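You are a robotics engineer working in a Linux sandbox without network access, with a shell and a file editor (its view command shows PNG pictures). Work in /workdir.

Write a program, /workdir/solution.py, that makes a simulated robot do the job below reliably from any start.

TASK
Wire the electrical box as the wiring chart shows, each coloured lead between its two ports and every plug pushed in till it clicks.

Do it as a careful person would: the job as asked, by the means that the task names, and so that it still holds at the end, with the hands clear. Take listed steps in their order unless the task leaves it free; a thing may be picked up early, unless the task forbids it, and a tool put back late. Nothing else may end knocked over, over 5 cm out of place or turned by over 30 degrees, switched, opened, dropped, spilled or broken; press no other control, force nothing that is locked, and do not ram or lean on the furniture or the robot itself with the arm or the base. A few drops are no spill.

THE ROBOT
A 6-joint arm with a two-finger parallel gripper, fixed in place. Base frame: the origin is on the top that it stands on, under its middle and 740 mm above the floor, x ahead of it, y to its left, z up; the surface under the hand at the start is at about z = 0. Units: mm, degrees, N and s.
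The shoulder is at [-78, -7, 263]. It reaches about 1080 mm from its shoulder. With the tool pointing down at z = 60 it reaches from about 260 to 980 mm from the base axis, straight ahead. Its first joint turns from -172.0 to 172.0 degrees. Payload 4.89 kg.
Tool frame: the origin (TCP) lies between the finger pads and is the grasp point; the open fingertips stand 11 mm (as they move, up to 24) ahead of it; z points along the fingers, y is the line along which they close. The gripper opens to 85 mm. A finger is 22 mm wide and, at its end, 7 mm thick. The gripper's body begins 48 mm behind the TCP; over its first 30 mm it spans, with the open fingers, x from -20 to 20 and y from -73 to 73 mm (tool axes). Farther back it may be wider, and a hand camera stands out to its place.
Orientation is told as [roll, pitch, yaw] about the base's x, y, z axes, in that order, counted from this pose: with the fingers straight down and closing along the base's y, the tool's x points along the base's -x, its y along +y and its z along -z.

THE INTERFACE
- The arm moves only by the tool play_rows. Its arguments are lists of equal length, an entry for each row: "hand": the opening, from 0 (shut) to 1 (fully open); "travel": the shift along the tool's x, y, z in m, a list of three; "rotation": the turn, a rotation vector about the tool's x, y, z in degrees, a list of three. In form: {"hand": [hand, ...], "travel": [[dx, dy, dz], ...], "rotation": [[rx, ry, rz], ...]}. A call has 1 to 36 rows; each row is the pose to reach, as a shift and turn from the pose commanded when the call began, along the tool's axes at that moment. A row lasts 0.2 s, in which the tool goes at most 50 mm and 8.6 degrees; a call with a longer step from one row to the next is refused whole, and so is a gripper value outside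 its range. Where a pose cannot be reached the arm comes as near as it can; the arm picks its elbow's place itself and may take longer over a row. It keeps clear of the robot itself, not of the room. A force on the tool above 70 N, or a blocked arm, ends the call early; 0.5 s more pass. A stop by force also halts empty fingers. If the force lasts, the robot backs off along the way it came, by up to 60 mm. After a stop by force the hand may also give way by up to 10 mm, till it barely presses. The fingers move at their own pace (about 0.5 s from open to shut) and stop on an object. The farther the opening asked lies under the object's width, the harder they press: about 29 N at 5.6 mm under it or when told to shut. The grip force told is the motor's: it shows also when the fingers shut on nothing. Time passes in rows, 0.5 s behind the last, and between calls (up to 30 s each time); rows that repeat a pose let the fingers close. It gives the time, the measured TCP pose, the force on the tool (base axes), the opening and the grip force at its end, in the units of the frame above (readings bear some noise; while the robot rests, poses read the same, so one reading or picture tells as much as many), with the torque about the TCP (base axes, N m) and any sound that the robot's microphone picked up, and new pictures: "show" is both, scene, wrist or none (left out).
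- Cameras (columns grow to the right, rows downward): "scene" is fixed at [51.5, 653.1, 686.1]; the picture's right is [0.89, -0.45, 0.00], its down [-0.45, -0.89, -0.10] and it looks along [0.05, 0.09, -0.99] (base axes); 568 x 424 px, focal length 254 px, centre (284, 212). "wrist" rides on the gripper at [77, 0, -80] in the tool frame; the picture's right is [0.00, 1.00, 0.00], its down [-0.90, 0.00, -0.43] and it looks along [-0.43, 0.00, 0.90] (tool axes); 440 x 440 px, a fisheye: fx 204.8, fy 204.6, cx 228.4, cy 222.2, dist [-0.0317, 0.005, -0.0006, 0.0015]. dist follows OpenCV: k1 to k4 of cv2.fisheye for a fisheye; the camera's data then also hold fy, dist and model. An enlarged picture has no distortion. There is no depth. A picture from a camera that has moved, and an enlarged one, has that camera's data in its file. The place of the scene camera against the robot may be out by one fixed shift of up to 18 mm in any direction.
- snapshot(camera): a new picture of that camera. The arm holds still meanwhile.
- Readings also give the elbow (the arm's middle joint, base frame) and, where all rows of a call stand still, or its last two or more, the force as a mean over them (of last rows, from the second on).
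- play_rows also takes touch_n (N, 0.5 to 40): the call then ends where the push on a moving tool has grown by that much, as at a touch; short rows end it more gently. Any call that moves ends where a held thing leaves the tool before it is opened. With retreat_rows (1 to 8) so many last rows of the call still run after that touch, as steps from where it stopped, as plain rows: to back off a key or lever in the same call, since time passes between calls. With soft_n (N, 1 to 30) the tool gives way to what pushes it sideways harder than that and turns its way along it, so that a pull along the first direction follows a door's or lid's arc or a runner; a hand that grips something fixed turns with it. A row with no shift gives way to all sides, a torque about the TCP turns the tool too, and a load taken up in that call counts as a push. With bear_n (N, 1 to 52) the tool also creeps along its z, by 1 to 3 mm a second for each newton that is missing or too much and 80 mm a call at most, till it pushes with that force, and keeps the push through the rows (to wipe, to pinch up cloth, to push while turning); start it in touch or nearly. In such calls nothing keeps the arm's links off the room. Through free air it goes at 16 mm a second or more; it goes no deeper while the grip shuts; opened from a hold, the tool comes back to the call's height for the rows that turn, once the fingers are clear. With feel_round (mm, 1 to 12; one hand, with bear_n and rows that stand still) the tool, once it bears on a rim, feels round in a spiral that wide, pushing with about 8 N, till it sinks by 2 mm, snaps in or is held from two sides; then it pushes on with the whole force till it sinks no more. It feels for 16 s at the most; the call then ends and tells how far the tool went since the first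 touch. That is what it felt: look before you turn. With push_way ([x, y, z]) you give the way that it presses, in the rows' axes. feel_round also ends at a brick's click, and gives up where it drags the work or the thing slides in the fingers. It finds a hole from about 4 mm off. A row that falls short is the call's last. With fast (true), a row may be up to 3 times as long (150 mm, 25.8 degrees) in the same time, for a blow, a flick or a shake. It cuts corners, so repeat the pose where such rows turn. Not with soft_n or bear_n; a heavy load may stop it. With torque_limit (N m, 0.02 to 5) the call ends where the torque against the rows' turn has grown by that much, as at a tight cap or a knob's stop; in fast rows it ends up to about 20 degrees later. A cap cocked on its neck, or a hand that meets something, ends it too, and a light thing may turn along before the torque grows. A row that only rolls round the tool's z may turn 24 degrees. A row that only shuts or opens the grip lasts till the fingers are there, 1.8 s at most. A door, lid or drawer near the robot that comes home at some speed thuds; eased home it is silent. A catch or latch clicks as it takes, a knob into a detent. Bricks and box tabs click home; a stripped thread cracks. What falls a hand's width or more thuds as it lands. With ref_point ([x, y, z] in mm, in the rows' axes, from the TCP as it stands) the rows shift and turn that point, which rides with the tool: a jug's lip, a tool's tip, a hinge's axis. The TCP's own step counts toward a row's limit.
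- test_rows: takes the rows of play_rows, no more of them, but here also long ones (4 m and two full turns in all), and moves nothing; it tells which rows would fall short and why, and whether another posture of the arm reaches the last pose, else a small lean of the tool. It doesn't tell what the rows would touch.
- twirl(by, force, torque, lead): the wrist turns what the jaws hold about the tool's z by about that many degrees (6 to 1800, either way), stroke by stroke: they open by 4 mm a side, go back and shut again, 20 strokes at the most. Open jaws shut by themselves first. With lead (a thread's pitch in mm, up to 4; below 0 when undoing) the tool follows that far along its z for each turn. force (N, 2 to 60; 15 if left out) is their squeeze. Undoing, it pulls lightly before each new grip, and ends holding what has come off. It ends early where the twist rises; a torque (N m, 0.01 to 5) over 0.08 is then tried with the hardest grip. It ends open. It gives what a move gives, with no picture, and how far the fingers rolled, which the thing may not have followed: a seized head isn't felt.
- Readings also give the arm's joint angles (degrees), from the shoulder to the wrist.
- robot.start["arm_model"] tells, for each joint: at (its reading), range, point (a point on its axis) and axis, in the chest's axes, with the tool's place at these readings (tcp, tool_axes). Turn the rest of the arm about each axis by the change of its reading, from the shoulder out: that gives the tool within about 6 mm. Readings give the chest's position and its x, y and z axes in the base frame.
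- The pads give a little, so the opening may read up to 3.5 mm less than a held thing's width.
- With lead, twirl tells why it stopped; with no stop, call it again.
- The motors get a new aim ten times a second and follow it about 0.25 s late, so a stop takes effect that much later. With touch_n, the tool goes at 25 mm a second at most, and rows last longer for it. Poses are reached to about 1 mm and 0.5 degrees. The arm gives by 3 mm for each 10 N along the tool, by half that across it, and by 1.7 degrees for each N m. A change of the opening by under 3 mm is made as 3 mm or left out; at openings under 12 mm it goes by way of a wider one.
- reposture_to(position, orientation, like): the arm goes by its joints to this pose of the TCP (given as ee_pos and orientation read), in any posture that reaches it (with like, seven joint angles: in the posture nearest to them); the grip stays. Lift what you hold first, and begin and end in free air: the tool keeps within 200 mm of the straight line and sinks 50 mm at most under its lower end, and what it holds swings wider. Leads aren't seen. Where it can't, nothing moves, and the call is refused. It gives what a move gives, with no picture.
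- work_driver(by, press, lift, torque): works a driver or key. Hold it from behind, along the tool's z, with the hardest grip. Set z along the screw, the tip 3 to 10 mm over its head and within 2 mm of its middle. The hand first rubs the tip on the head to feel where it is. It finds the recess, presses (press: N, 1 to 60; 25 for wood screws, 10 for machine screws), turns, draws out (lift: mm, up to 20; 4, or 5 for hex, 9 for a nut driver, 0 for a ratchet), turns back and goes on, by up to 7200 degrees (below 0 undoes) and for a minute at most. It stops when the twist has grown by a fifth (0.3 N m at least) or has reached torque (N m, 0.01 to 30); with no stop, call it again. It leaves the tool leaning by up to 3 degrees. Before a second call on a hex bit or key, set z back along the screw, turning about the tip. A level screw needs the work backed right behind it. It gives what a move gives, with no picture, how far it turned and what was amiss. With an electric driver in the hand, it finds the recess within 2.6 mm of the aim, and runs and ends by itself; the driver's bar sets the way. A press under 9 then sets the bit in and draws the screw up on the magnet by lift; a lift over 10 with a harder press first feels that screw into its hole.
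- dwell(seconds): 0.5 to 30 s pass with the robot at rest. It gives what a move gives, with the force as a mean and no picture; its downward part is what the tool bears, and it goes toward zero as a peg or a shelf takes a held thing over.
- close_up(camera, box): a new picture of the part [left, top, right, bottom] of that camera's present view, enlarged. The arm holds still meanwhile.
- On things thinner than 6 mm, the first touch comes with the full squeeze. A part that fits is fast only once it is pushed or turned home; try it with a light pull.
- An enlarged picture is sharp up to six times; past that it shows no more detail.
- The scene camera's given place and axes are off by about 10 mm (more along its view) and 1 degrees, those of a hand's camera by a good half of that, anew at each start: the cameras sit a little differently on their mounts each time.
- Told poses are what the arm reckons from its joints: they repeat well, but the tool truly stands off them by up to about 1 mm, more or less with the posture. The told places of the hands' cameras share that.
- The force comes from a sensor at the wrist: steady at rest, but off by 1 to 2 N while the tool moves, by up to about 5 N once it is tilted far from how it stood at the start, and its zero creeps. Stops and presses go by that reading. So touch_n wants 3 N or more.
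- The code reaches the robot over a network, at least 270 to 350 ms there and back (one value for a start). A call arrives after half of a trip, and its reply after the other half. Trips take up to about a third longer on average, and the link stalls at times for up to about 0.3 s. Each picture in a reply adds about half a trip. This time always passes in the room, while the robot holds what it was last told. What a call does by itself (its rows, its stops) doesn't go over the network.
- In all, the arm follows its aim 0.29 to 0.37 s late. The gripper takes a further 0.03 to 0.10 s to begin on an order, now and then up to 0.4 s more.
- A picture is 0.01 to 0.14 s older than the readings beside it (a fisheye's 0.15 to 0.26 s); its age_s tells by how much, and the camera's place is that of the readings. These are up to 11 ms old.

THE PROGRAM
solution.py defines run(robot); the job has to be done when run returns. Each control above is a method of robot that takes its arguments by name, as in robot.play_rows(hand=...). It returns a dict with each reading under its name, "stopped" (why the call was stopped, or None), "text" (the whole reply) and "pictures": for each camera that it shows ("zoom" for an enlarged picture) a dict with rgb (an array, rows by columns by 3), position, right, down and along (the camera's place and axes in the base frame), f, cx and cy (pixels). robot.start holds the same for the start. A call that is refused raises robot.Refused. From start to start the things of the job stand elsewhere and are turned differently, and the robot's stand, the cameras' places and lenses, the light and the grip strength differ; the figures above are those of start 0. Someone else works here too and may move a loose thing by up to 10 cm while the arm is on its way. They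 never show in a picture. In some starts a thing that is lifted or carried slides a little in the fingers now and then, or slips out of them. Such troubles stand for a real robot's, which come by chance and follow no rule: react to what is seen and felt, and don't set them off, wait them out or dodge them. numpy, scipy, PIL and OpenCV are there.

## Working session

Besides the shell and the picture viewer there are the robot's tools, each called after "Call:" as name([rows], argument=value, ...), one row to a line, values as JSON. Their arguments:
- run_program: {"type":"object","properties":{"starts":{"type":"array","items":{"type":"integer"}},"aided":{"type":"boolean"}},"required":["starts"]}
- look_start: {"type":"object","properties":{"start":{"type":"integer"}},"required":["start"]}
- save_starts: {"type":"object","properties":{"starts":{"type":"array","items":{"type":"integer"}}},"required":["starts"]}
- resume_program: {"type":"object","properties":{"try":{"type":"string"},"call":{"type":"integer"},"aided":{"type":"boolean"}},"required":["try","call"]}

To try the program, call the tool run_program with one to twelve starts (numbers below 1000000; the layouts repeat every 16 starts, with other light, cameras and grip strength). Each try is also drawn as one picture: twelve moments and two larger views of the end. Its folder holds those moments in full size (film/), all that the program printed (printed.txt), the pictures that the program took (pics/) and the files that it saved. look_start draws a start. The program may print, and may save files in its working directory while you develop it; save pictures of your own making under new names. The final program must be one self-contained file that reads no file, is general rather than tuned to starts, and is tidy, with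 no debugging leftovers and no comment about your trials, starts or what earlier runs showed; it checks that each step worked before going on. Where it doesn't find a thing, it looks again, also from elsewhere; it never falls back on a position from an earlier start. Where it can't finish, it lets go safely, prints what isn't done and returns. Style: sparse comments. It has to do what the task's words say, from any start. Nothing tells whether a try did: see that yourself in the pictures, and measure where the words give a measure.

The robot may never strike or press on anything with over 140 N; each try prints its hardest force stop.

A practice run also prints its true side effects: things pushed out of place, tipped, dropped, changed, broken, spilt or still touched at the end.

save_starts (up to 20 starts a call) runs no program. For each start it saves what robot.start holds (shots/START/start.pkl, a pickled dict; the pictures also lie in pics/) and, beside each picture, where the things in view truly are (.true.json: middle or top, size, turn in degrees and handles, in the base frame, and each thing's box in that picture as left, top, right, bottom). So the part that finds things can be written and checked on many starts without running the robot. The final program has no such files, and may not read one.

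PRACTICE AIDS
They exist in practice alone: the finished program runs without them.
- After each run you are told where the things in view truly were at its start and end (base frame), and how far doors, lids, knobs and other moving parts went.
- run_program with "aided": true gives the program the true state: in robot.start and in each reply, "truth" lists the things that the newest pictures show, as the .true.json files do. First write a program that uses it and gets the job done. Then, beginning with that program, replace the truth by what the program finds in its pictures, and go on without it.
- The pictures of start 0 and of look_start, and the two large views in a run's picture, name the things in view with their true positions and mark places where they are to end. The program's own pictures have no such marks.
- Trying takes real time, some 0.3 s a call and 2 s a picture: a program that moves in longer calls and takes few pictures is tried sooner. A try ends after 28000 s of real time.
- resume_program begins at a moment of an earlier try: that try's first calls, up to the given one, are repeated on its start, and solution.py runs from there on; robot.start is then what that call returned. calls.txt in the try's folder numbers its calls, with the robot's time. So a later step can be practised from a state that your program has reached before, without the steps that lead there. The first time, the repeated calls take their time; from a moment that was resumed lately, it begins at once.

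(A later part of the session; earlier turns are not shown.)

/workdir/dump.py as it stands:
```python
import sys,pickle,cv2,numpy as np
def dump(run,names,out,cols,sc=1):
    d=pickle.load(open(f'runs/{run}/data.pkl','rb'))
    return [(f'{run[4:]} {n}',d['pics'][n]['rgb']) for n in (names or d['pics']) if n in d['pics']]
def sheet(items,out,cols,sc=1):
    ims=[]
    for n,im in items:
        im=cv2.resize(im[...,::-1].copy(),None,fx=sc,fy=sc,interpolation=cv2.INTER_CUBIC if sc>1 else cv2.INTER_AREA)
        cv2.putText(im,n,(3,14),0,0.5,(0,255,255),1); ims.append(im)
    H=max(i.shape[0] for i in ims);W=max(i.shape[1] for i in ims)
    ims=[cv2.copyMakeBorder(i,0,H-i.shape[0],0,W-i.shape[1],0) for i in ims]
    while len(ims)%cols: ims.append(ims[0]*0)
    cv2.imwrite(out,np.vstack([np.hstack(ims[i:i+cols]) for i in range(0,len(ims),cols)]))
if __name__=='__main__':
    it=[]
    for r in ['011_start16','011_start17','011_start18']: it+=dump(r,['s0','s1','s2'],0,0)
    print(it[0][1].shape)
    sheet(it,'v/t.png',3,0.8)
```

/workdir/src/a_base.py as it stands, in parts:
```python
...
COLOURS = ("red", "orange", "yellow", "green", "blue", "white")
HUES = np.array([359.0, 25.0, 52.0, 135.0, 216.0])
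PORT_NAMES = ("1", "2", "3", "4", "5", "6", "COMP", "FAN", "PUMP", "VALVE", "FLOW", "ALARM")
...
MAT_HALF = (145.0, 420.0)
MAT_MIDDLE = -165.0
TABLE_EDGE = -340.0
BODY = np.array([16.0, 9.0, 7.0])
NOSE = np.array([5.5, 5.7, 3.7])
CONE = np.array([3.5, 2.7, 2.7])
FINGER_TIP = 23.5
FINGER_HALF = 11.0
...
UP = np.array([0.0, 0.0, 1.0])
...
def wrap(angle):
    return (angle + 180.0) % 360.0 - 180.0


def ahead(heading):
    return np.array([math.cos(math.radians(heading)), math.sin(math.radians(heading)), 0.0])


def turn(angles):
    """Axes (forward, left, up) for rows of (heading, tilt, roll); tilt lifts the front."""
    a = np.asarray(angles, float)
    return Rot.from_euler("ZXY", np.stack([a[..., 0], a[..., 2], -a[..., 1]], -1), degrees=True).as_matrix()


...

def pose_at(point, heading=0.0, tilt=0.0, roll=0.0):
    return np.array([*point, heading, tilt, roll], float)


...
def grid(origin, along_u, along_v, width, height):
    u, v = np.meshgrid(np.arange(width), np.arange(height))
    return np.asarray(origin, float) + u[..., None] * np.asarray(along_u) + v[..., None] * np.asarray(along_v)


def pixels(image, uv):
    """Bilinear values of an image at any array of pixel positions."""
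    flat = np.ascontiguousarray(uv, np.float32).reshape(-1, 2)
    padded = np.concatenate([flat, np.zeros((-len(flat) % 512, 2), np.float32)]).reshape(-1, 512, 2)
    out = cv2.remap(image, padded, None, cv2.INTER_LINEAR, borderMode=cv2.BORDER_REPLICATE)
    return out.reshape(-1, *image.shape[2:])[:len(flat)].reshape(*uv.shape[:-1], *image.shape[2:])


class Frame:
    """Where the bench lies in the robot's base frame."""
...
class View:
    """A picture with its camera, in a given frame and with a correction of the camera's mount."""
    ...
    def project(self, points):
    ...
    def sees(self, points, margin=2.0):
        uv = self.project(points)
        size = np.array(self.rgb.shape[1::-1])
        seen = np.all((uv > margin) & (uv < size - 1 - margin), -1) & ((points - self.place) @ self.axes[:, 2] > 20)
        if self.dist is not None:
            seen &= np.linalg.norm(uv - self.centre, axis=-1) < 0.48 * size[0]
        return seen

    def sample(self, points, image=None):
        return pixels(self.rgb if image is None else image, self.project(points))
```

View /workdir/v/t.png

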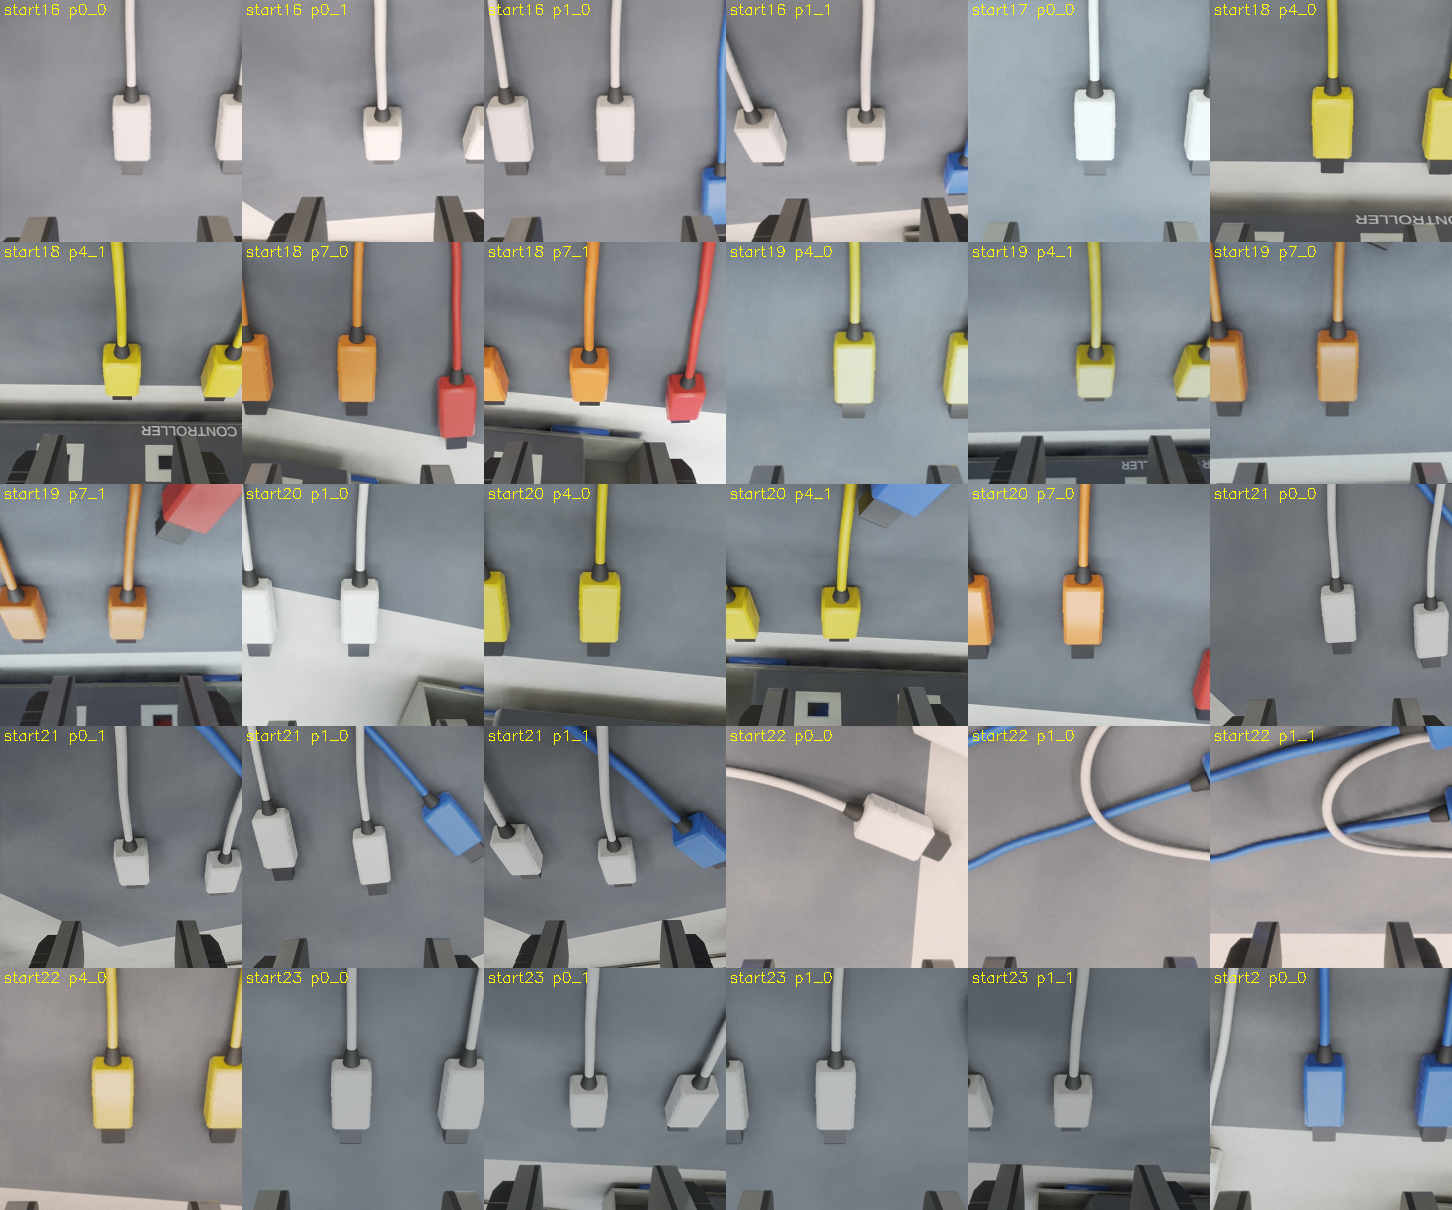

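```bash
cd /workdir && cat > off.py <<'E'
import pickle,glob,sys,os
import numpy as np
np.set_printoptions(precision=2,suppress=True,linewidth=170)
G={}
for f in sorted(glob.glob('/workdir/src/[a-h]_*.py')): exec(compile(open(f).read(),f,'exec'),G)
globals().update(G)
def load(run):
    d=pickle.load(open(f'/workdir/runs/{run}/data.pkl','rb'))
    fr=Frame(*d['frame']); d['F']=fr
    d['V']={k:View(p,fr,d['mount']) for k,p in d['pics'].items()}
    T=[]
    tr=[d['truth'][i] for i in sorted(d['truth']) if i<3]
    seen={}
    for t in tr:
        for th in (t['things'] if isinstance(t,dict) else t or []):
            if 'plug' in th['name']: seen[(th['name'],tuple(th['centre']))]=th
    for th in seen.values():
        c=fr.axes.T@(th['centre']-fr.origin); h=wrap(th['yaw']+90-fr.values[3])
        T.append((th['name'].split()[0],c-5.5*ahead(h),h))
    d['T']=T
    return d
RUNS=[os.path.basename(os.path.dirname(p)) for p in sorted(glob.glob('/workdir/runs/*/data.pkl'))]
E
cat > t1.py <<'E'
from off import *
def opp(rgb):
    l=np.log(rgb.astype(float)+8); return np.stack([l[...,0]-(l[...,1]+l[...,2])/2,(l[...,1]-l[...,2])*0.866],-1)
for r in RUNS:
    d=load(r); out=[]
    v=d['V']['s1']
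    mat=np.median(v.sample(grid([-300,-150,0],[5,0,0],[0,5,0],55,60)).reshape(-1,3),0)
    tab=np.median(v.sample(grid([-333,-150,0],[5,0,0],[0,5,0],4,60)).reshape(-1,3),0)
    print(r,mat,tab,opp(mat),opp(tab)-opp(mat))
    ref=(opp(mat)+opp(tab))/2
    for col in COLOURS[:5]:
        a=[]
        for k,v in d['V'].items():
            if k[0]=='c':continue
            for n,c,h in d['T']:
                if n==col and v.sees(c,15) :
                    p=c+grid([-10,-5,7],[4,0,0],[0,3,0],6,4)@turn([h,0,0]).T
                    a.append(opp(np.median(v.sample(p).reshape(-1,3),0))-ref)
        a=np.array(a); hue=wrap(np.degrees(np.arctan2(a[:,1],a[:,0]))); ch=np.hypot(*a.T)
        print('   ',col,hue.min().round(),hue.max().round(),ch.min().round(2),ch.max().round(2),end=';')
    print()
E
python3 t1.py
```

```text
010_start15 [139. 135. 129.] [215. 209. 202.] [0.05 0.04] [-0.01 -0.01]
    red 5.0 9.0 0.29 0.86;    orange 34.0 41.0 0.35 0.78;    yellow 50.0 56.0 0.13 0.52;    green 134.0 141.0 0.33 0.64;    blue -153.0 -143.0 0.26 0.55;
010_start2 [122. 125. 126.] [192.  193.5 191. ] [-0.03 -0.01] [0.03 0.02]
    red 1.0 6.0 0.39 0.56;    orange 35.0 38.0 0.35 0.8;    yellow 53.0 56.0 0.3 0.78;    green 141.0 152.0 0.34 0.51;    blue -155.0 -146.0 0.29 0.67;
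011_start16 [143. 140. 140.] [224. 214. 209.] [0.02 0.  ] [0.04 0.02]
    red 2.0 6.0 0.33 0.5;    orange 36.0 40.0 0.42 1.01;    yellow 54.0 57.0 0.36 1.22;    green 50.0 148.0 0.23 0.62;    blue -154.0 -147.0 0.29 0.76;
011_start17 [154. 164. 169.] [233. 240. 240.] [-0.07 -0.02] [0.05 0.02]
    red 4.0 6.0 0.35 0.5;    orange 37.0 39.0 0.43 0.57;    yellow 54.0 55.0 0.45 0.56;    green 145.0 147.0 0.36 0.51;    blue -152.0 -151.0 0.37 0.41;
011_start18 [139. 144. 147.] [228. 229. 227.] [-0.04 -0.02] [0.04 0.02]
    red -2.0 7.0 0.56 0.71;    orange 38.0 41.0 0.53 0.79;    yellow 55.0 56.0 0.54 0.85;    green 145.0 153.0 0.45 0.65;    blue -154.0 -150.0 0.48 0.76;
011_start19 [149. 160. 168.] [222. 231. 234.] [-0.09 -0.04] [0.05 0.03]
    red 6.0 7.0 0.36 0.42;    orange 29.0 38.0 0.26 0.55;    yellow 49.0 54.0 0.15 0.45;    green 138.0 149.0 0.23 0.55;    blue -154.0 -145.0 0.23 0.57;
011_start20 [137. 145. 151.] [217. 219. 216.] [-0.07 -0.03] [0.07 0.04]
    red -5.0 7.0 0.43 0.76;    orange 30.0 37.0 0.3 0.51;    yellow 54.0 56.0 0.47 0.73;    green 146.0 154.0 0.4 0.63;    blue -153.0 -148.0 0.32 0.47;
011_start21 [114. 115. 116.] [189. 189. 187.] [-0.01 -0.01] [0.02 0.02]
    red 6.0 7.0 0.61 0.8;    orange 35.0 41.0 0.37 0.7;    yellow 54.0 56.0 0.31 0.78;    green 144.0 153.0 0.42 0.61;    blue -154.0 -149.0 0.35 0.72;
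011_start22 [153. 146. 143.] [216. 203. 197.] [0.05 0.02] [0.02 0.01]
    red 5.0 6.0 0.25 0.5;    orange 31.0 38.0 0.26 0.5;    yellow 50.0 53.0 0.13 0.28;    green 140.0 144.0 0.24 0.47;    blue -151.0 -147.0 0.3 0.37;
011_start23 [103. 108. 111.] [159. 161. 160.] [-0.06 -0.02] [0.05 0.03]
    red 4.0 8.0 0.46 0.85;    orange 26.0 35.0 0.25 0.57;    yellow 50.0 55.0 0.2 0.86;    green 143.0 155.0 0.28 0.56;    blue -155.0 -143.0 0.22 0.57;
```

```bash
cd /workdir && python3 - <<'E'
import re
s=open('src/a_base.py').read()
s=s.replace('HUES = np.array([359.0, 25.0, 52.0, 135.0, 216.0])','WHITE = COLOURS.index("white")\nHUES = np.array([4.0, 36.0, 54.0, 146.0, -150.0])')
s=s.replace('''BODY = np.array([16.0, 9.0, 7.0])
NOSE = np.array([5.5, 5.7, 3.7])
CONE = np.array([3.5, 2.7, 2.7])
''','''BODY = np.array([16.0, 9.0, 7.0])
NOSE = np.array([5.5, 5.7, 3.7])
''')
s=s.replace('''def pose_at(point''','''def ramp(values, low, high):
    return np.clip((values - low) / (high - low), 0, 1)


def pose_at(point''')
open('src/a_base.py','w').write(s)
E
cat > src/d_plugs.py <<'E'


# ---------------------------------------------------------------- seeing plugs

CORNERS = np.array(list(itertools.product((-1, 1), repeat=3)), float)
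RING = np.array([[0, math.cos(a), math.sin(a)] for a in np.arange(12) * math.pi / 6])
PARTS = {"body": np.concatenate([CORNERS * (BODY - 1.3 * (1 - np.eye(3)[i])) for i in range(3)]),
         "nose": CORNERS * NOSE + [BODY[0] + NOSE[0], 0, 0],
         "cone": np.concatenate([RING * 4.0 + [-BODY[0], 0, 0], RING * 2.6 + [-BODY[0] - 7, 0, 0]])}
GROUND = grid([TABLE_EDGE + 8, -440, 0], [6, 0, 0], [0, 6, 0], 55, 148).reshape(-1, 3)
TABLE_GAIN = 0.38


def on_mat(points, margin=0.0):
    return (np.abs(points[..., 0] - MAT_MIDDLE) < MAT_HALF[0] + margin) & (np.abs(points[..., 1]) < MAT_HALF[1] + margin)


def opponents(rgb):
    r, g, b = np.moveaxis(np.log(rgb + 12.0), -1, 0)
    return (r - (g + b) / 2) + 0.866j * (g - b)


def neutral_tint(view):
    """The camera's colour cast, from the bluish mat."""
    points = GROUND[view.sees(GROUND) & on_mat(GROUND)]
    return opponents(np.median(view.sample(points), 0)) + 0.018 + 0.01j


class Sight:
    """A view taken apart into brightness and the colours of the leads."""

    def __init__(self, view, tint):
        self.view = view
        rgb = cv2.GaussianBlur(view.rgb.astype(np.float32), (0, 0), 0.6)
        colour = opponents(rgb) - tint
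        off_hue = np.abs(wrap(np.angle(colour, deg=True)[..., None] - HUES))
        self.chroma = np.abs(colour).astype(np.float32)
        self.kind = np.where(off_hue.min(2) < 30, off_hue.argmin(2), -1)
        self.light = np.log(rgb.max(2) + 12)
        ground = GROUND[view.sees(GROUND)]
        levels = view.sample(ground, self.light) - TABLE_GAIN * ~on_mat(ground) if len(ground) > 20 else self.light
        self.mat_light = float(np.median(levels))

    def mask(self, colour):
        if colour == WHITE:
            return ramp(self.chroma, 0.16, 0.09) * ramp(self.light - self.mat_light, 0.1, 0.28)
        return ramp(self.chroma, 0.07, 0.15) * (self.kind == colour)

    def tone(self, colour):
        """Falls at the outline of a plug of this colour."""
        if colour == WHITE:
            return self.light - 1.5 * np.clip(self.chroma - 0.08, 0, 0.3)
        return np.sqrt(self.chroma * (self.kind == colour) + np.float32(0.1))


class Plug:
    def __init__(self, colour, pose, score=0.0):
        self.colour, self.pose, self.score = colour, np.array(pose, float), score
        self.place, self.heading, self.axes = self.pose[:3], self.pose[3], turn(self.pose[3:])

    def points(self, local):
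        return self.place + np.asarray(local, float) @ self.axes.T

    def hull(self, view, part="body"):
        return cv2.convexHull(view.project(self.points(PARTS[part])).astype(np.float32))

    def paint(self, view, image, value, grow=0):
        for part in PARTS:
            hull = self.hull(view, part).round().astype(np.int32)
            cv2.fillConvexPoly(image, hull, value)
            cv2.polylines(image, [hull], True, value, 2 * grow + 1)

    def outline(self, view):
        """Points of the plug on its visible outline, their outward normals in the picture, and which are dark."""
        camera = (view.place - self.place) @ self.axes
        hulls = {part: self.hull(view, part) for part in PARTS}
        in_front = {"nose": camera[0] > BODY[0], "cone": camera[0] < -BODY[0]}
        hiders = {"body": [part for part in in_front if in_front[part]],
                  "nose": [] if in_front["nose"] else ["body"], "cone": [] if in_front["cone"] else ["body"]}
        points, normals, dark = [], [], []
        for part, corners in PARTS.items():
            uv = view.project(self.points(corners))
            ring = cv2.convexHull(uv.astype(np.float32), returnPoints=False)[:, 0]
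            lengths = np.linalg.norm(uv[np.roll(ring, -1)] - uv[ring], axis=1)
            ends = np.cumsum(lengths)
            for at in (np.arange(count := 48 if part == "body" else 14) + 0.5) / count * ends[-1]:
                k = int(np.searchsorted(ends, at))
                a, b, share = ring[k], ring[(k + 1) % len(ring)], 1 - (ends[k] - at) / lengths[k]
                pixel, (du, dv) = uv[a] + share * (uv[b] - uv[a]), (uv[b] - uv[a]) / lengths[k]
                if all(cv2.pointPolygonTest(hulls[other], tuple(pixel), False) < 0 for other in hiders[part]):
                    points.append(corners[a] + share * (corners[b] - corners[a]))
                    normals.append(np.array([dv, -du]) * np.sign(np.dot([dv, -du], pixel - uv.mean(0))))
                    dark.append(part != "body")
        return np.array(points), np.array(normals), np.array(dark)


def outline_scorer(plug, sight, blur):
    """A function that rates poses near the plug's by the contrast along the outline, blurred over so many mm."""
    view = sight.view
    points, normals, dark = plug.outline(view)
    across = np.linalg.norm(np.ptp(view.project(plug.place + view.axes[:, :2].T * [[0.7], [-0.7]]), axis=0)) / 1.4
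    reach = max(blur * across, 0.9)
    layers = cv2.GaussianBlur(np.dstack([sight.tone(plug.colour), -sight.light]), (0, 0), 0.5 * reach)
    layer = dark.astype(int)
    either_way = 0.6 if plug.colour == WHITE else 0.0

    def score(poses):
        uv = view.project(poses[:, None, :3] + points @ turn(poses[:, 3:]).transpose(0, 2, 1))
        drop = (pixels(layers, uv - reach * normals) - pixels(layers, uv + reach * normals))[:, np.arange(len(layer)), layer]
        drop = np.maximum(drop, -either_way * drop * ~dark)
        return np.mean(drop / (drop + np.where(dark, 0.35, 0.2)), 1)
    return score


def fit_plug(plug, sights, spread, blurs=(1.6, 0.8, 0.4), rest=None):
    """Moves a plug till its outline fits the pictures; rest draws it to a pose that it is likely to have."""
    noise = np.random.default_rng(0)
    spread = np.array(spread, float)
    step = np.diag(spread)
    for blur in blurs:
        scorers = [outline_scorer(plug, sight, blur) for sight in sights]
        pose = plug.pose
        for _ in range(5):
            moves = noise.standard_normal((110, 6)) @ step
            moves[0] = 0
            poses = pose + np.concatenate([moves[:, :3] @ turn([plug.heading, 0, 0]).T, moves[:, 3:]], 1)
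            scores = np.mean([scorer(poses) for scorer in scorers], 0)
            strain = 0 if rest is None else np.log1p(np.sum(((poses - rest[0]) / rest[1]) ** 2, 1))
            best = np.argsort(0.012 * strain - scores)[:16]
            pose = poses[best[:8]].mean(0)
            values, vectors = np.linalg.eigh(0.7 * moves[best].T @ moves[best] / len(best) + 0.2 * step.T @ step)
            step = (vectors * np.sqrt(np.maximum(values, 0))).T
        plug = Plug(plug.colour, pose, float(np.mean([scorer(pose[None]) for scorer in scorers])))
        step = np.linalg.qr(np.concatenate([step, np.diag(0.12 * blur * spread)]))[1]
    return plug


def plug_kernels(cell):
    """For each heading, averaging kernels for the body, its flanks, the nose, the cone and the cord's start."""
    offsets = grid([-36, -36, 0], [cell, 0, 0], [0, cell, 0], int(72 / cell) + 1, int(72 / cell) + 1)
    for heading in range(-180, 180, 10):
        x, y, _ = np.moveaxis(offsets @ turn([heading, 0, 0]), -1, 0)
        zones = [ramp(half_x - np.abs(x - at_x), -0.7, 0.7) * ramp(half_y - np.abs(np.abs(y) - at_y), -0.7, 0.7)
                 for at_x, half_x, at_y, half_y in ((0, 15, 0, 7), (0, 14, 14, 3), (22, 4, 0, 5), (-20, 2.5, 0, 2.5),
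                                                    (-29, 4, 0, 1.8))]
        yield heading, [(zone / zone.sum()).astype(np.float32) for zone in zones]


KERNEL_CELL = 1.5
KERNELS = list(plug_kernels(KERNEL_CELL))


def find_plugs(sight, colour, low, high, seated=(), count=4):
    """The loose plugs of a colour that lie between two corners on the table, best first."""
    view, low = sight.view, np.array(low, float) - 36
    size = ((np.array(high) + 36 - low) / KERNEL_CELL).astype(int)
    points = grid([*low, 11], [KERNEL_CELL, 0, 0], [0, KERNEL_CELL, 0], *size)
    free = np.ones(sight.light.shape, np.float32)
    for plug in seated:
        plug.paint(view, free, 0, 2)
    valid = view.sees(points) * view.sample(points, free) * ~((points[..., 0] > 8) & (np.abs(points[..., 1]) < 235))
    body = (view.sample(points, sight.mask(colour)) * valid).astype(np.float32)
    light = view.sample(points, sight.light)
    dark = (ramp(cv2.morphologyEx(light, cv2.MORPH_BLACKHAT, np.ones((11, 11))), 0.1, 0.55) * valid).astype(np.float32)
    maps = []
    for _, (inner, flanks, nose, cone, cord) in KERNELS:
        ends = cv2.filter2D(dark, -1, 0.45 * cone + 0.15 * nose) + cv2.filter2D(body, -1, 0.15 * cord - 0.2 * nose - 0.25 * flanks)
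        maps.append(cv2.filter2D(body, -1, inner) ** 2 * (0.45 + ends))
    best = np.max(maps, 0)
    peaks = (best > 0.3) & (best == cv2.dilate(best, np.ones((13, 13))))
    peaks[:24], peaks[-24:], peaks[:, :24], peaks[:, -24:] = False, False, False, False
    found = []
    for v, u in sorted(np.argwhere(peaks), key=lambda p: -best[tuple(p)])[:count]:
        heading = KERNELS[int(np.argmax([m[v, u] for m in maps]))][0]
        plug = fit_plug(Plug(colour, pose_at(points[v, u] - 4 * UP, heading)), [sight], (2.5, 2.5, 0, 6, 0, 0), (1.6, 0.8))
        plug.match = best[v, u]
        found.append(plug)
    return distinct(found)


def distinct(plugs):
    kept = []
    for plug in sorted(plugs, key=lambda p: -p.score):
        if all(np.linalg.norm(plug.place - other.place) > 14 for other in kept):
            kept.append(plug)
    return kept
E
cat > t2.py <<'E'
from off import *
from dump import sheet
import time
def draw(im,view,p,col=(255,0,255)):
    pts,n,dk=p.outline(view)
    for (u,v),d in zip(view.project(p.points(pts)),dk): cv2.circle(im,(int(u*16),int(v*16)),10,(0,255,255) if d else col,-1,cv2.LINE_AA,4)
if __name__=='__main__':
  items=[]
  for r in RUNS:
    d=load(r); tint=neutral_tint(d['V']['s1'])
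    t0=time.time(); good=[];bad=[];wh=[]
    for k,(lo,hi) in dict(s0=(110,450),s1=(-150,150),s2=(-450,-110)).items():
        S=Sight(d['V'][k],tint); im=S.view.rgb.copy()
        for c in range(6):
            for p in find_plugs(S,c,(-335,lo),(35,hi)):
                ts=[t for t in d['T'] if t[0]==COLOURS[c] and np.linalg.norm(t[1]-p.place)<8]
                if ts: good.append([*(p.place-ts[0][1])[:2],wrap(p.heading-ts[0][2]),p.score,p.match])
                else: (wh if c==5 else bad).append((COLOURS[c][:2],*p.pose[[0,1,3]].round().astype(int).tolist(),round(p.score,2),round(float(p.match),2)))
                draw(im,S.view,p)
        items.append((r[4:]+k,im))
    g=np.array(good)
    print(r,len(g),'/',len(d['T']),'err',np.abs(g[:,:3]).max(0),'min score,match',g[:,3:].min(0),round(time.time()-t0,1),'\n   bad',bad,'\n   white',wh)
  sheet(items[2::3]+items[1:6:3],'v/t.png',4,0.9)
E
python3 t2.py
```

```text
010_start15 11 / 10 err [0.53 1.36 3.5 ] min score,match [0.35 0.94] 10.5 
   bad [('re', -169, 155, -165, 0.19, 0.31), ('re', -179, 207, -165, 0.19, 0.3), ('or', -118, 102, -165, 0.24, 0.32), ('or', -99, 45, -156, 0.23, 0.32), ('ye', -143, -13, -185, 0.24, 0.33), ('ye', -144, -59, -183, 0.23, 0.33), ('bl', -136, -223, -174, 0.21, 0.38), ('bl', -141, -187, -162, 0.21, 0.39)] 
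   white [('wh', -13, 149, 89, 0.33, 0.4), ('wh', -16, 307, 118, 0.13, 0.43), ('wh', -11, 336, -148, 0.1, 0.43), ('wh', -318, 141, 32, 0.05, 0.4), ('wh', -12, 101, -88, 0.3, 0.4), ('wh', -12, -46, -88, 0.28, 0.4), ('wh', -12, -15, -88, 0.27, 0.4), ('wh', -13, 10, -89, 0.27, 0.4), ('wh', -148, -289, 22, 0.57, 1.06), ('wh', -129, -324, 23, 0.54, 1.03), ('wh', -315, -351, 182, 0.06, 0.45), ('wh', -318, -387, 32, 0.06, 0.45)]
010_start2 11 / 10 err [0.75 1.58 2.25] min score,match [0.37 0.93] 10.7 
   bad [('re', -102, 288, -167, 0.21, 0.31), ('re', -86, 238, -168, 0.21, 0.33), ('or', -98, 189, -176, 0.24, 0.35), ('or', -88, 138, -177, 0.23, 0.42), ('or', -85, 123, -161, 0.21, 0.32), ('ye', -87, -12, -175, 0.22, 0.37), ('ye', -86, -65, -173, 0.22, 0.36), ('bl', -90, -255, -173, 0.2, 0.36), ('bl', -87, -295, -181, 0.19, 0.39)] 
   white [('wh', -12, 370, 96, 0.25, 0.54), ('wh', -11, 317, 91, 0.21, 0.53), ('wh', 9, 380, -77, 0.15, 0.59), ('wh', 1, 423, 99, 0.14, 0.53), ('wh', -13, 124, -87, 0.32, 0.59), ('wh', -11, -74, -49, 0.3, 0.53), ('wh', -15, -42, 69, 0.29, 0.53), ('wh', -15, 11, 68, 0.26, 0.52), ('wh', 10, -359, 166, 0.25, 0.87), ('wh', -11, -375, -92, 0.24, 0.72), ('wh', 0, -413, 171, 0.23, 0.9), ('wh', -11, -335, 93, 0.22, 0.59)]
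011_start16 13 / 10 err [1.96 1.33 2.33] min score,match [0.33 0.69] 10.8 
   bad [('re', -194, 109, -151, 0.23, 0.44), ('or', -90, 106, -174, 0.22, 0.43), ('gr', -65, 170, -195, 0.2, 0.34), ('gr', -72, 219, -184, 0.2, 0.31), ('re', -193, 109, -146, 0.24, 0.3), ('or', -87, 65, -181, 0.21, 0.36), ('or', -91, 105, -171, 0.2, 0.34), ('ye', -85, -95, -184, 0.23, 0.4), ('ye', -75, -43, -185, 0.22, 0.4), ('bl', -126, -143, -185, 0.18, 0.45), ('bl', -133, -195, -180, 0.17, 0.47), ('bl', -126, -144, -178, 0.17, 0.47)] 
   white [('wh', -12, 243, -91, 0.27, 0.53), ('wh', 14, 230, -156, 0.25, 0.51), ('wh', -320, 132, -37, 0.13, 0.41), ('wh', -314, 428, -180, 0.09, 0.39), ('wh', -13, 139, 94, 0.33, 0.55), ('wh', -12, 43, -89, 0.29, 0.48), ('wh', -11, 104, -31, 0.28, 0.52), ('wh', -9, 78, 46, 0.28, 0.55), ('wh', -160, -291, -13, 0.54, 0.94), ('wh', -148, -240, -12, 0.52, 0.89), ('wh', -9, -117, -46, 0.35, 0.56), ('wh', -11, -177, 97, 0.26, 0.4)]
011_start17 13 / 10 err [1.02 2.03 1.03] min score,match [0.4 0.9] 10.5 
   bad [('or', -97, 35, -177, 0.22, 0.31), ('ye', -99, -119, 138, 0.26, 0.54), ('bl', -161, -132, -186, 0.2, 0.38), ('ye', -105, -128, 114, 0.25, 0.53), ('bl', -161, -148, -171, 0.2, 0.35), ('bl', -158, -199, -170, 0.19, 0.33)] 
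   white [('wh', -315, 124, -51, 0.13, 0.42), ('wh', -320, 405, -201, 0.04, 0.36), ('wh', -318, 314, 26, 0.04, 0.36), ('wh', -321, 274, -2, 0.03, 0.36), ('wh', -317, 115, -93, 0.12, 0.43), ('wh', -317, 32, 90, 0.11, 0.42), ('wh', -318, -18, -25, 0.03, 0.36), ('wh', -317, 10, -30, 0.03, 0.36), ('wh', -159, -259, -3, 0.54, 1.02), ('wh', -163, -311, -3, 0.53, 0.97), ('wh', 33, -417, -15, 0.13, 0.47), ('wh', -310, -242, -63, 0.07, 0.38)]
011_start18 11 / 10 err [0.82 0.85 1.01] min score,match [0.44 0.89] 10.7 
   bad [('re', -87, 238, -167, 0.22, 0.31), ('or', -99, 189, -176, 0.24, 0.35), ('or', -89, 138, -176, 0.23, 0.4), ('or', -88, 136, -171, 0.21, 0.33), ('ye', -88, -53, -185, 0.24, 0.36), ('ye', -87, -13, -177, 0.22, 0.38), ('bl', -89, -295, -181, 0.2, 0.43), ('bl', -91, -255, -171, 0.2, 0.37)] 
   white [('wh', -4, 245, -15, 0.2, 0.62), ('wh', 12, 372, 115, 0.15, 0.63), ('wh', 14, 420, 60, 0.15, 0.54), ('wh', 33, 338, -48, 0.15, 0.55), ('wh', -10, 128, -46, 0.3, 0.53), ('wh', -15, -77, -66, 0.29, 0.45), ('wh', -15, 11, 70, 0.27, 0.47), ('wh', -15, -27, -70, 0.26, 0.45), ('wh', 9, -359, -11, 0.38, 0.9), ('wh', -11, -374, -94, 0.29, 0.68), ('wh', 1, -410, 167, 0.29, 0.98), ('wh', 26, -382, -110, 0.16, 0.68)]
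011_start19 11 / 10 err [0.87 1.77 3.35] min score,match [0.31 0.84] 11.0 
   bad [('or', -120, 148, -190, 0.24, 0.32), ('ye', -151, -16, -177, 0.2, 0.33), ('ye', -152, -69, -175, 0.2, 0.33), ('bl', -83, -272, -150, 0.16, 0.32)] 
   white [('wh', -12, 243, -120, 0.19, 0.48), ('wh', -12, 296, 150, 0.14, 0.44), ('wh', 34, 427, -7, 0.13, 0.44), ('wh', -317, -94, 91, 0.09, 0.36), ('wh', -317, -141, 91, 0.09, 0.36), ('wh', -317, -66, -90, 0.09, 0.36), ('wh', -319, -124, -75, 0.07, 0.36), ('wh', 15, -418, -175, 0.21, 0.8), ('wh', 4, -367, -175, 0.2, 0.76), ('wh', -12, -348, -90, 0.16, 0.36), ('wh', -317, -125, -91, 0.09, 0.35)]
011_start20 11 / 10 err [1.97 0.82 1.42] min score,match [0.39 0.94] 11.4 
   bad [('re', -102, 273, -173, 0.22, 0.32), ('re', -99, 221, -171, 0.22, 0.32), ('or', -126, 89, -165, 0.23, 0.32), ('or', -133, 141, -167, 0.22, 0.34), ('bl', -186, -123, 150, 0.2, 0.34), ('ye', -101, -154, -178, 0.23, 0.35), ('ye', -94, -207, -178, 0.22, 0.37), ('bl', -192, -138, 161, 0.2, 0.37)] 
   white [('wh', -12, 313, -89, 0.28, 0.65), ('wh', -15, 271, -132, 0.25, 0.58), ('wh', 4, 269, -73, 0.18, 0.55), ('wh', 29, 327, -77, 0.15, 0.64), ('wh', -323, -96, -120, 0.14, 0.41), ('wh', -321, -136, 108, 0.13, 0.4), ('wh', -309, -148, 60, 0.09, 0.42), ('wh', -317, -81, -45, 0.08, 0.4), ('wh', -19, -291, 12, 0.4, 0.86), ('wh', -5, -344, -168, 0.25, 0.87), ('wh', 10, -268, 72, 0.14, 0.59), ('wh', -11, -274, 136, 0.14, 0.62)]
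011_start21 12 / 10 err [0.7  0.91 1.82] min score,match [0.42 0.95] 11.3 
   bad [('re', -138, 132, 7, 0.24, 0.68), ('re', -164, 125, -162, 0.22, 0.35), ('re', -85, 106, -193, 0.27, 0.37), ('re', -122, 126, 12, 0.2, 0.52), ('ye', -161, -64, -152, 0.24, 0.33), ('bl', -167, -236, -164, 0.26, 0.38), ('bl', -199, -176, -183, 0.17, 0.38)] 
   white [('wh', -11, 292, -88, 0.25, 0.64), ('wh', -12, 344, -81, 0.24, 0.72), ('wh', -12, 386, 79, 0.23, 0.64), ('wh', 2, 367, -173, 0.12, 0.49), ('wh', -12, 119, -24, 0.28, 0.49), ('wh', -12, 84, -87, 0.25, 0.38), ('wh', -11, 137, 31, 0.23, 0.49), ('wh', -319, 57, 13, 0.05, 0.38), ('wh', -172, -310, -27, 0.6, 1.05), ('wh', -135, -270, -24, 0.6, 1.0), ('wh', -304, -233, 123, 0.17, 0.46), ('wh', -315, -247, 13, 0.09, 0.44)]
011_start22 10 / 10 err [0.53 1.03 3.66] min score,match [0.35 0.83] 10.3 
   bad [('or', -91, 67, 166, 0.2, 0.31), ('or', -107, 17, 168, 0.19, 0.33), ('ye', -135, -64, -170, 0.19, 0.3), ('ye', -131, -104, -181, 0.18, 0.3), ('ye', -130, -119, -165, 0.2, 0.36), ('bl', -142, -246, -152, 0.21, 0.37), ('bl', -165, -187, -164, 0.18, 0.36)] 
   white [('wh', -11, 256, 86, 0.22, 0.47), ('wh', -11, 313, 165, 0.19, 0.47), ('wh', -12, 362, -93, 0.15, 0.48), ('wh', 5, 304, -109, 0.15, 0.47), ('wh', -12, 63, 25, 0.22, 0.42), ('wh', -320, 23, 15, 0.05, 0.36), ('wh', -317, -29, -29, 0.04, 0.36), ('wh', -318, -13, -28, 0.04, 0.36), ('wh', -33, -301, 154, 0.36, 0.84), ('wh', -12, -255, -18, 0.27, 0.5), ('wh', -10, -274, -153, 0.16, 0.6)]
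011_start23 13 / 10 err [  2.32   4.07 177.93] min score,match [0.3 0.5] 10.6 
   bad [('re', -149, 158, 14, 0.25, 0.37), ('re', -74, 132, 148, 0.23, 0.41), ('re', -89, 131, 141, 0.22, 0.43), ('or', -167, 116, 157, 0.25, 0.47), ('gr', -227, 265, -173, 0.21, 0.32), ('gr', -239, 308, -151, 0.21, 0.33), ('re', -89, 138, 165, 0.19, 0.45), ('or', -166, 112, 159, 0.23, 0.36), ('ye', -108, -117, -164, 0.22, 0.58), ('ye', -132, -71, -166, 0.22, 0.52), ('ye', -106, -117, -162, 0.19, 0.38), ('bl', -209, -192, -165, 0.17, 0.44)] 
   white [('wh', -318, 275, 23, 0.18, 0.4), ('wh', -314, 246, 45, 0.16, 0.39), ('wh', -318, 304, -87, 0.14, 0.38), ('wh', -317, 220, 46, 0.13, 0.39), ('wh', -317, -95, 91, 0.11, 0.35), ('wh', -319, 145, 74, 0.09, 0.35), ('wh', -319, 102, 76, 0.09, 0.35), ('wh', -319, -52, -77, 0.09, 0.35), ('wh', -122, -291, 9, 0.52, 0.73), ('wh', -129, -239, 8, 0.51, 0.81), ('wh', -317, -222, 87, 0.27, 0.4), ('wh', -317, -173, -91, 0.13, 0.4)]
```

```bash
cd /workdir && python3 - <<'E'
s=open('src/d_plugs.py').read()
a=s.index('def plug_kernels'); b=s.index('def distinct')
s=s[:a]+'''def plug_kernels(cell):
    """For each heading, the kernels that pick out a plug's body, its surroundings, and its dark ends."""
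    offsets = grid([-36, -36, 0], [cell, 0, 0], [0, cell, 0], int(72 / cell) + 1, int(72 / cell) + 1)
    for heading in range(-180, 180, 10):
        x, y, _ = np.moveaxis(offsets @ turn([heading, 0, 0]), -1, 0)

        def zone(at_x, half_x, at_y, half_y):
            weights = ramp(half_x - np.abs(x - at_x), -0.7, 0.7) * ramp(half_y - np.abs(np.abs(y) - at_y), -0.7, 0.7)
            return (weights / weights.sum()).astype(np.float32)
        nose, cord = zone(22, 4, 0, 5), zone(-29, 4, 0, 1.8)
        ends = 0.5 * zone(-20, 2.5, 0, 2.5) + 0.25 * nose - 0.25 * cord - 0.3 * zone(-22, 4, 8, 3) - 0.2 * zone(23, 4, 12, 3)
        yield heading, zone(0, 15, 0, 7), 0.15 * cord - 0.2 * nose - 0.2 * zone(0, 14, 14, 3), ends


KERNEL_CELL = 1.5
KERNELS = list(plug_kernels(KERNEL_CELL))


def find_plugs(sight, colour, low, high, seated=()):
    """The loose plugs of a colour that lie between two corners on the table, best first."""
    view, low = sight.view, np.array(low, float) - 36
    size = ((np.array(high) + 36 - low) / KERNEL_CELL).astype(int)
    points = grid([*low, 11], [KERNEL_CELL, 0, 0], [0, KERNEL_CELL, 0], *size)
    free = np.ones(sight.light.shape, np.float32)
    for plug in seated:
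        plug.paint(view, free, 0, 2)
    valid = view.sees(points) * view.sample(points, free) * ~((points[..., 0] > 8) & (np.abs(points[..., 1]) < 235))
    body = (view.sample(points, sight.mask(colour)) * valid).astype(np.float32)
    light = view.sample(points, sight.light)
    dark = (ramp(cv2.morphologyEx(light, cv2.MORPH_BLACKHAT, np.ones((11, 11))), 0.1, 0.55) * valid).astype(np.float32)
    maps = np.array([cv2.filter2D(body, -1, inner) ** 2 * (0.45 + cv2.filter2D(body, -1, around) + cv2.filter2D(dark, -1, ends))
                     for _, inner, around, ends in KERNELS])
    best = maps.max(0)
    peaks = (best > 0.45) & (best == cv2.dilate(best, np.ones((13, 13))))
    found = []
    for v, u in sorted(np.argwhere(peaks[24:-24, 24:-24]) + 24, key=lambda p: -best[tuple(p)])[:4]:
        heading = KERNELS[int(maps[:, v, u].argmax())][0]
        ways = [fit_plug(Plug(colour, pose_at(points[v, u] - 4 * UP, way)), [sight], (2.5, 2.5, 0, 6, 0, 0), (1.6, 0.8))
                for way in (heading, wrap(heading + 180))]
        plug = max(ways, key=lambda p: p.score)
        plug.match = best[v, u]; plug.other=ways[1].score-ways[0].score
        found.append(plug)
    return distinct(found)


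'''+s[b:]
open('src/d_plugs.py','w').write(s)
s=open('t2.py').read()
s=s.replace("round(float(p.match),2)))","round(float(p.match),2),round(p.other,2)))").replace("p.score,p.match]","p.score,p.match,-p.other]").replace("(COLOURS[c][:2],*","(c,*")
s=s.replace("sheet(items[2::3]+items[1:6:3],'v/t.png',4,0.9)","sheet([(n,im[220:440,40:300]) for n,im in items[2::3]],'v/t.png',4,1.5)")
open('t2.py','w').write(s)
E
python3 t2.py
```

```text
010_start15 11 / 10 err [0.53 1.36 3.5 ] min score,match [0.35 0.94 0.02] 10.5 
   bad [] 
   white [(5, -17, 305, -60, 0.14, 0.51, 0.01), (5, -13, 334, 43, 0.12, 0.5, 0.01), (5, -314, 159, -134, 0.07, 0.45, 0.01), (5, -148, -289, 22, 0.57, 1.06, -0.06), (5, -129, -324, 23, 0.54, 1.02, -0.06), (5, -313, -362, -156, 0.08, 0.51, 0.01), (5, -318, -387, 32, 0.06, 0.52, -0.01)]
010_start2 11 / 10 err [0.75 1.58 2.08] min score,match [0.37 0.91 0.  ] 10.7 
   bad [] 
   white [(5, -12, 317, -82, 0.23, 0.61, 0.02), (5, 9, 380, -77, 0.15, 0.63, -0.01), (5, 31, 336, -54, 0.14, 0.6, -0.05), (5, 1, 423, 99, 0.14, 0.59, -0.04), (5, -13, -83, 90, 0.34, 0.51, -0.02), (5, -12, 13, -92, 0.32, 0.55, -0.01), (5, -13, 124, -87, 0.32, 0.58, 0.02), (5, -13, -40, -93, 0.31, 0.53, -0.03), (5, 9, -358, -10, 0.32, 1.02, 0.07), (5, 0, -410, -11, 0.31, 1.04, 0.07), (5, -11, -375, -92, 0.24, 0.76, -0.03), (5, 24, -381, -115, 0.13, 0.65, -0.04)]
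011_start16 13 / 10 err [1.96 1.33 2.33] min score,match [0.33 0.73 0.02] 10.8 
   bad [(4, -125, -128, -9, 0.2, 0.46, 0.02), (4, -135, -194, -4, 0.18, 0.48, 0.01), (4, -126, -144, -178, 0.17, 0.48, -0.0)] 
   white [(5, -11, 242, 92, 0.28, 0.62, 0.01), (5, 14, 230, -156, 0.25, 0.61, -0.01), (5, 33, 424, -2, 0.13, 0.6, -0.01), (5, -13, 139, -86, 0.38, 0.55, 0.04), (5, -12, 43, -90, 0.29, 0.48, 0.01), (5, -12, 87, -89, 0.29, 0.57, -0.01), (5, -11, 104, -33, 0.28, 0.49, -0.04), (5, -160, -291, -13, 0.54, 0.98, -0.04), (5, -148, -240, -12, 0.52, 0.92, -0.05), (5, -10, -118, -52, 0.34, 0.58, 0.02), (5, 39, -405, -21, 0.16, 0.46, -0.02)]
011_start17 13 / 10 err [1.02 2.03 1.03] min score,match [0.4  0.94 0.04] 10.4 
   bad [(2, -104, -123, 114, 0.24, 0.48, -0.0), (2, -105, -128, 114, 0.25, 0.51, -0.04), (2, -79, -139, 15, 0.24, 0.48, 0.0)] 
   white [(5, -317, 115, -93, 0.12, 0.47, -0.03), (5, -159, -259, -3, 0.54, 1.07, -0.07), (5, -163, -311, -3, 0.53, 1.01, -0.07), (5, 33, -417, -15, 0.13, 0.61, -0.01)]
011_start18 11 / 10 err [0.8  0.85 1.07] min score,match [0.44 0.9  0.04] 10.6 
   bad [] 
   white [(5, -16, 266, 65, 0.16, 0.62, 0.02), (5, 13, 383, -66, 0.16, 0.68, 0.01), (5, 33, 338, -47, 0.15, 0.63, -0.05), (5, 22, 409, 21, 0.14, 0.62, 0.03), (5, -10, 128, -46, 0.3, 0.53, 0.03), (5, -12, 13, -91, 0.28, 0.49, -0.02), (5, 9, -359, -11, 0.38, 1.06, -0.09), (5, 0, -410, -12, 0.36, 1.07, 0.08), (5, -11, -374, -94, 0.29, 0.7, -0.05), (5, 26, -382, -110, 0.16, 0.71, -0.04)]
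011_start19 11 / 10 err [0.83 1.77 3.17] min score,match [0.31 0.88 0.03] 10.7 
   bad [] 
   white [(5, -16, 245, 56, 0.2, 0.51, 0.01), (5, 19, 249, -216, 0.15, 0.52, -0.02), (5, -12, 306, 86, 0.13, 0.46, 0.0), (5, 35, 420, 7, 0.12, 0.55, -0.01), (5, 13, -417, 11, 0.26, 0.87, 0.05), (5, 3, -366, 11, 0.26, 0.84, 0.06)]
011_start20 11 / 10 err [1.99 0.82 1.47] min score,match [0.39 0.83 0.04] 10.7 
   bad [] 
   white [(5, -12, 313, -89, 0.28, 0.66, -0.01), (5, -10, 268, -109, 0.25, 0.66, 0.0), (5, -13, 356, 85, 0.23, 0.62, 0.02), (5, 29, 327, -77, 0.15, 0.66, -0.05), (5, -19, -291, 12, 0.4, 0.97, -0.08), (5, -7, -341, 14, 0.31, 0.99, 0.06), (5, -13, -270, -43, 0.15, 0.67, 0.02), (5, 10, -268, 72, 0.14, 0.64, -0.02)]
011_start21 12 / 10 err [0.7  0.91 1.82] min score,match [0.42 0.97 0.04] 11.2 
   bad [(0, -121, 127, -178, 0.26, 0.64, 0.02), (0, -122, 126, 12, 0.2, 0.51, -0.0)] 
   white [(5, -11, 292, -88, 0.25, 0.68, -0.0), (5, -12, 336, 90, 0.25, 0.73, -0.01), (5, -12, 386, 79, 0.23, 0.71, 0.0), (5, 2, 367, 11, 0.14, 0.63, 0.02), (5, -11, 137, 32, 0.24, 0.45, 0.02), (5, -172, -310, -27, 0.6, 1.09, -0.08), (5, -135, -270, -24, 0.6, 1.03, -0.07), (5, -305, -243, 30, 0.13, 0.49, -0.02), (5, -315, -198, -19, 0.08, 0.48, -0.02)]
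011_start22 10 / 10 err [0.53 1.03 3.56] min score,match [0.35 0.85 0.01] 10.8 
   bad [] 
   white [(5, -11, 256, 85, 0.22, 0.53, -0.01), (5, -7, 313, -10, 0.19, 0.48, 0.0), (5, -16, 357, 61, 0.15, 0.52, 0.02), (5, 5, 304, -109, 0.15, 0.52, 0.0), (5, -33, -301, -25, 0.41, 0.92, 0.05), (5, -11, -254, -25, 0.32, 0.86, 0.06), (5, -12, -331, -90, 0.18, 0.55, 0.02), (5, -10, -274, -153, 0.16, 0.67, -0.0)]
011_start23 13 / 10 err [1.03 4.07 6.24] min score,match [ 0.3   0.51 -0.04] 10.2 
   bad [(1, -167, 116, 157, 0.25, 0.46, -0.01), (2, -111, -121, 15, 0.24, 0.59, 0.02), (2, -135, -75, 14, 0.23, 0.53, 0.01)] 
   white [(5, -122, -291, 9, 0.52, 0.76, -0.03), (5, -129, -239, 8, 0.51, 0.83, -0.04)]
```

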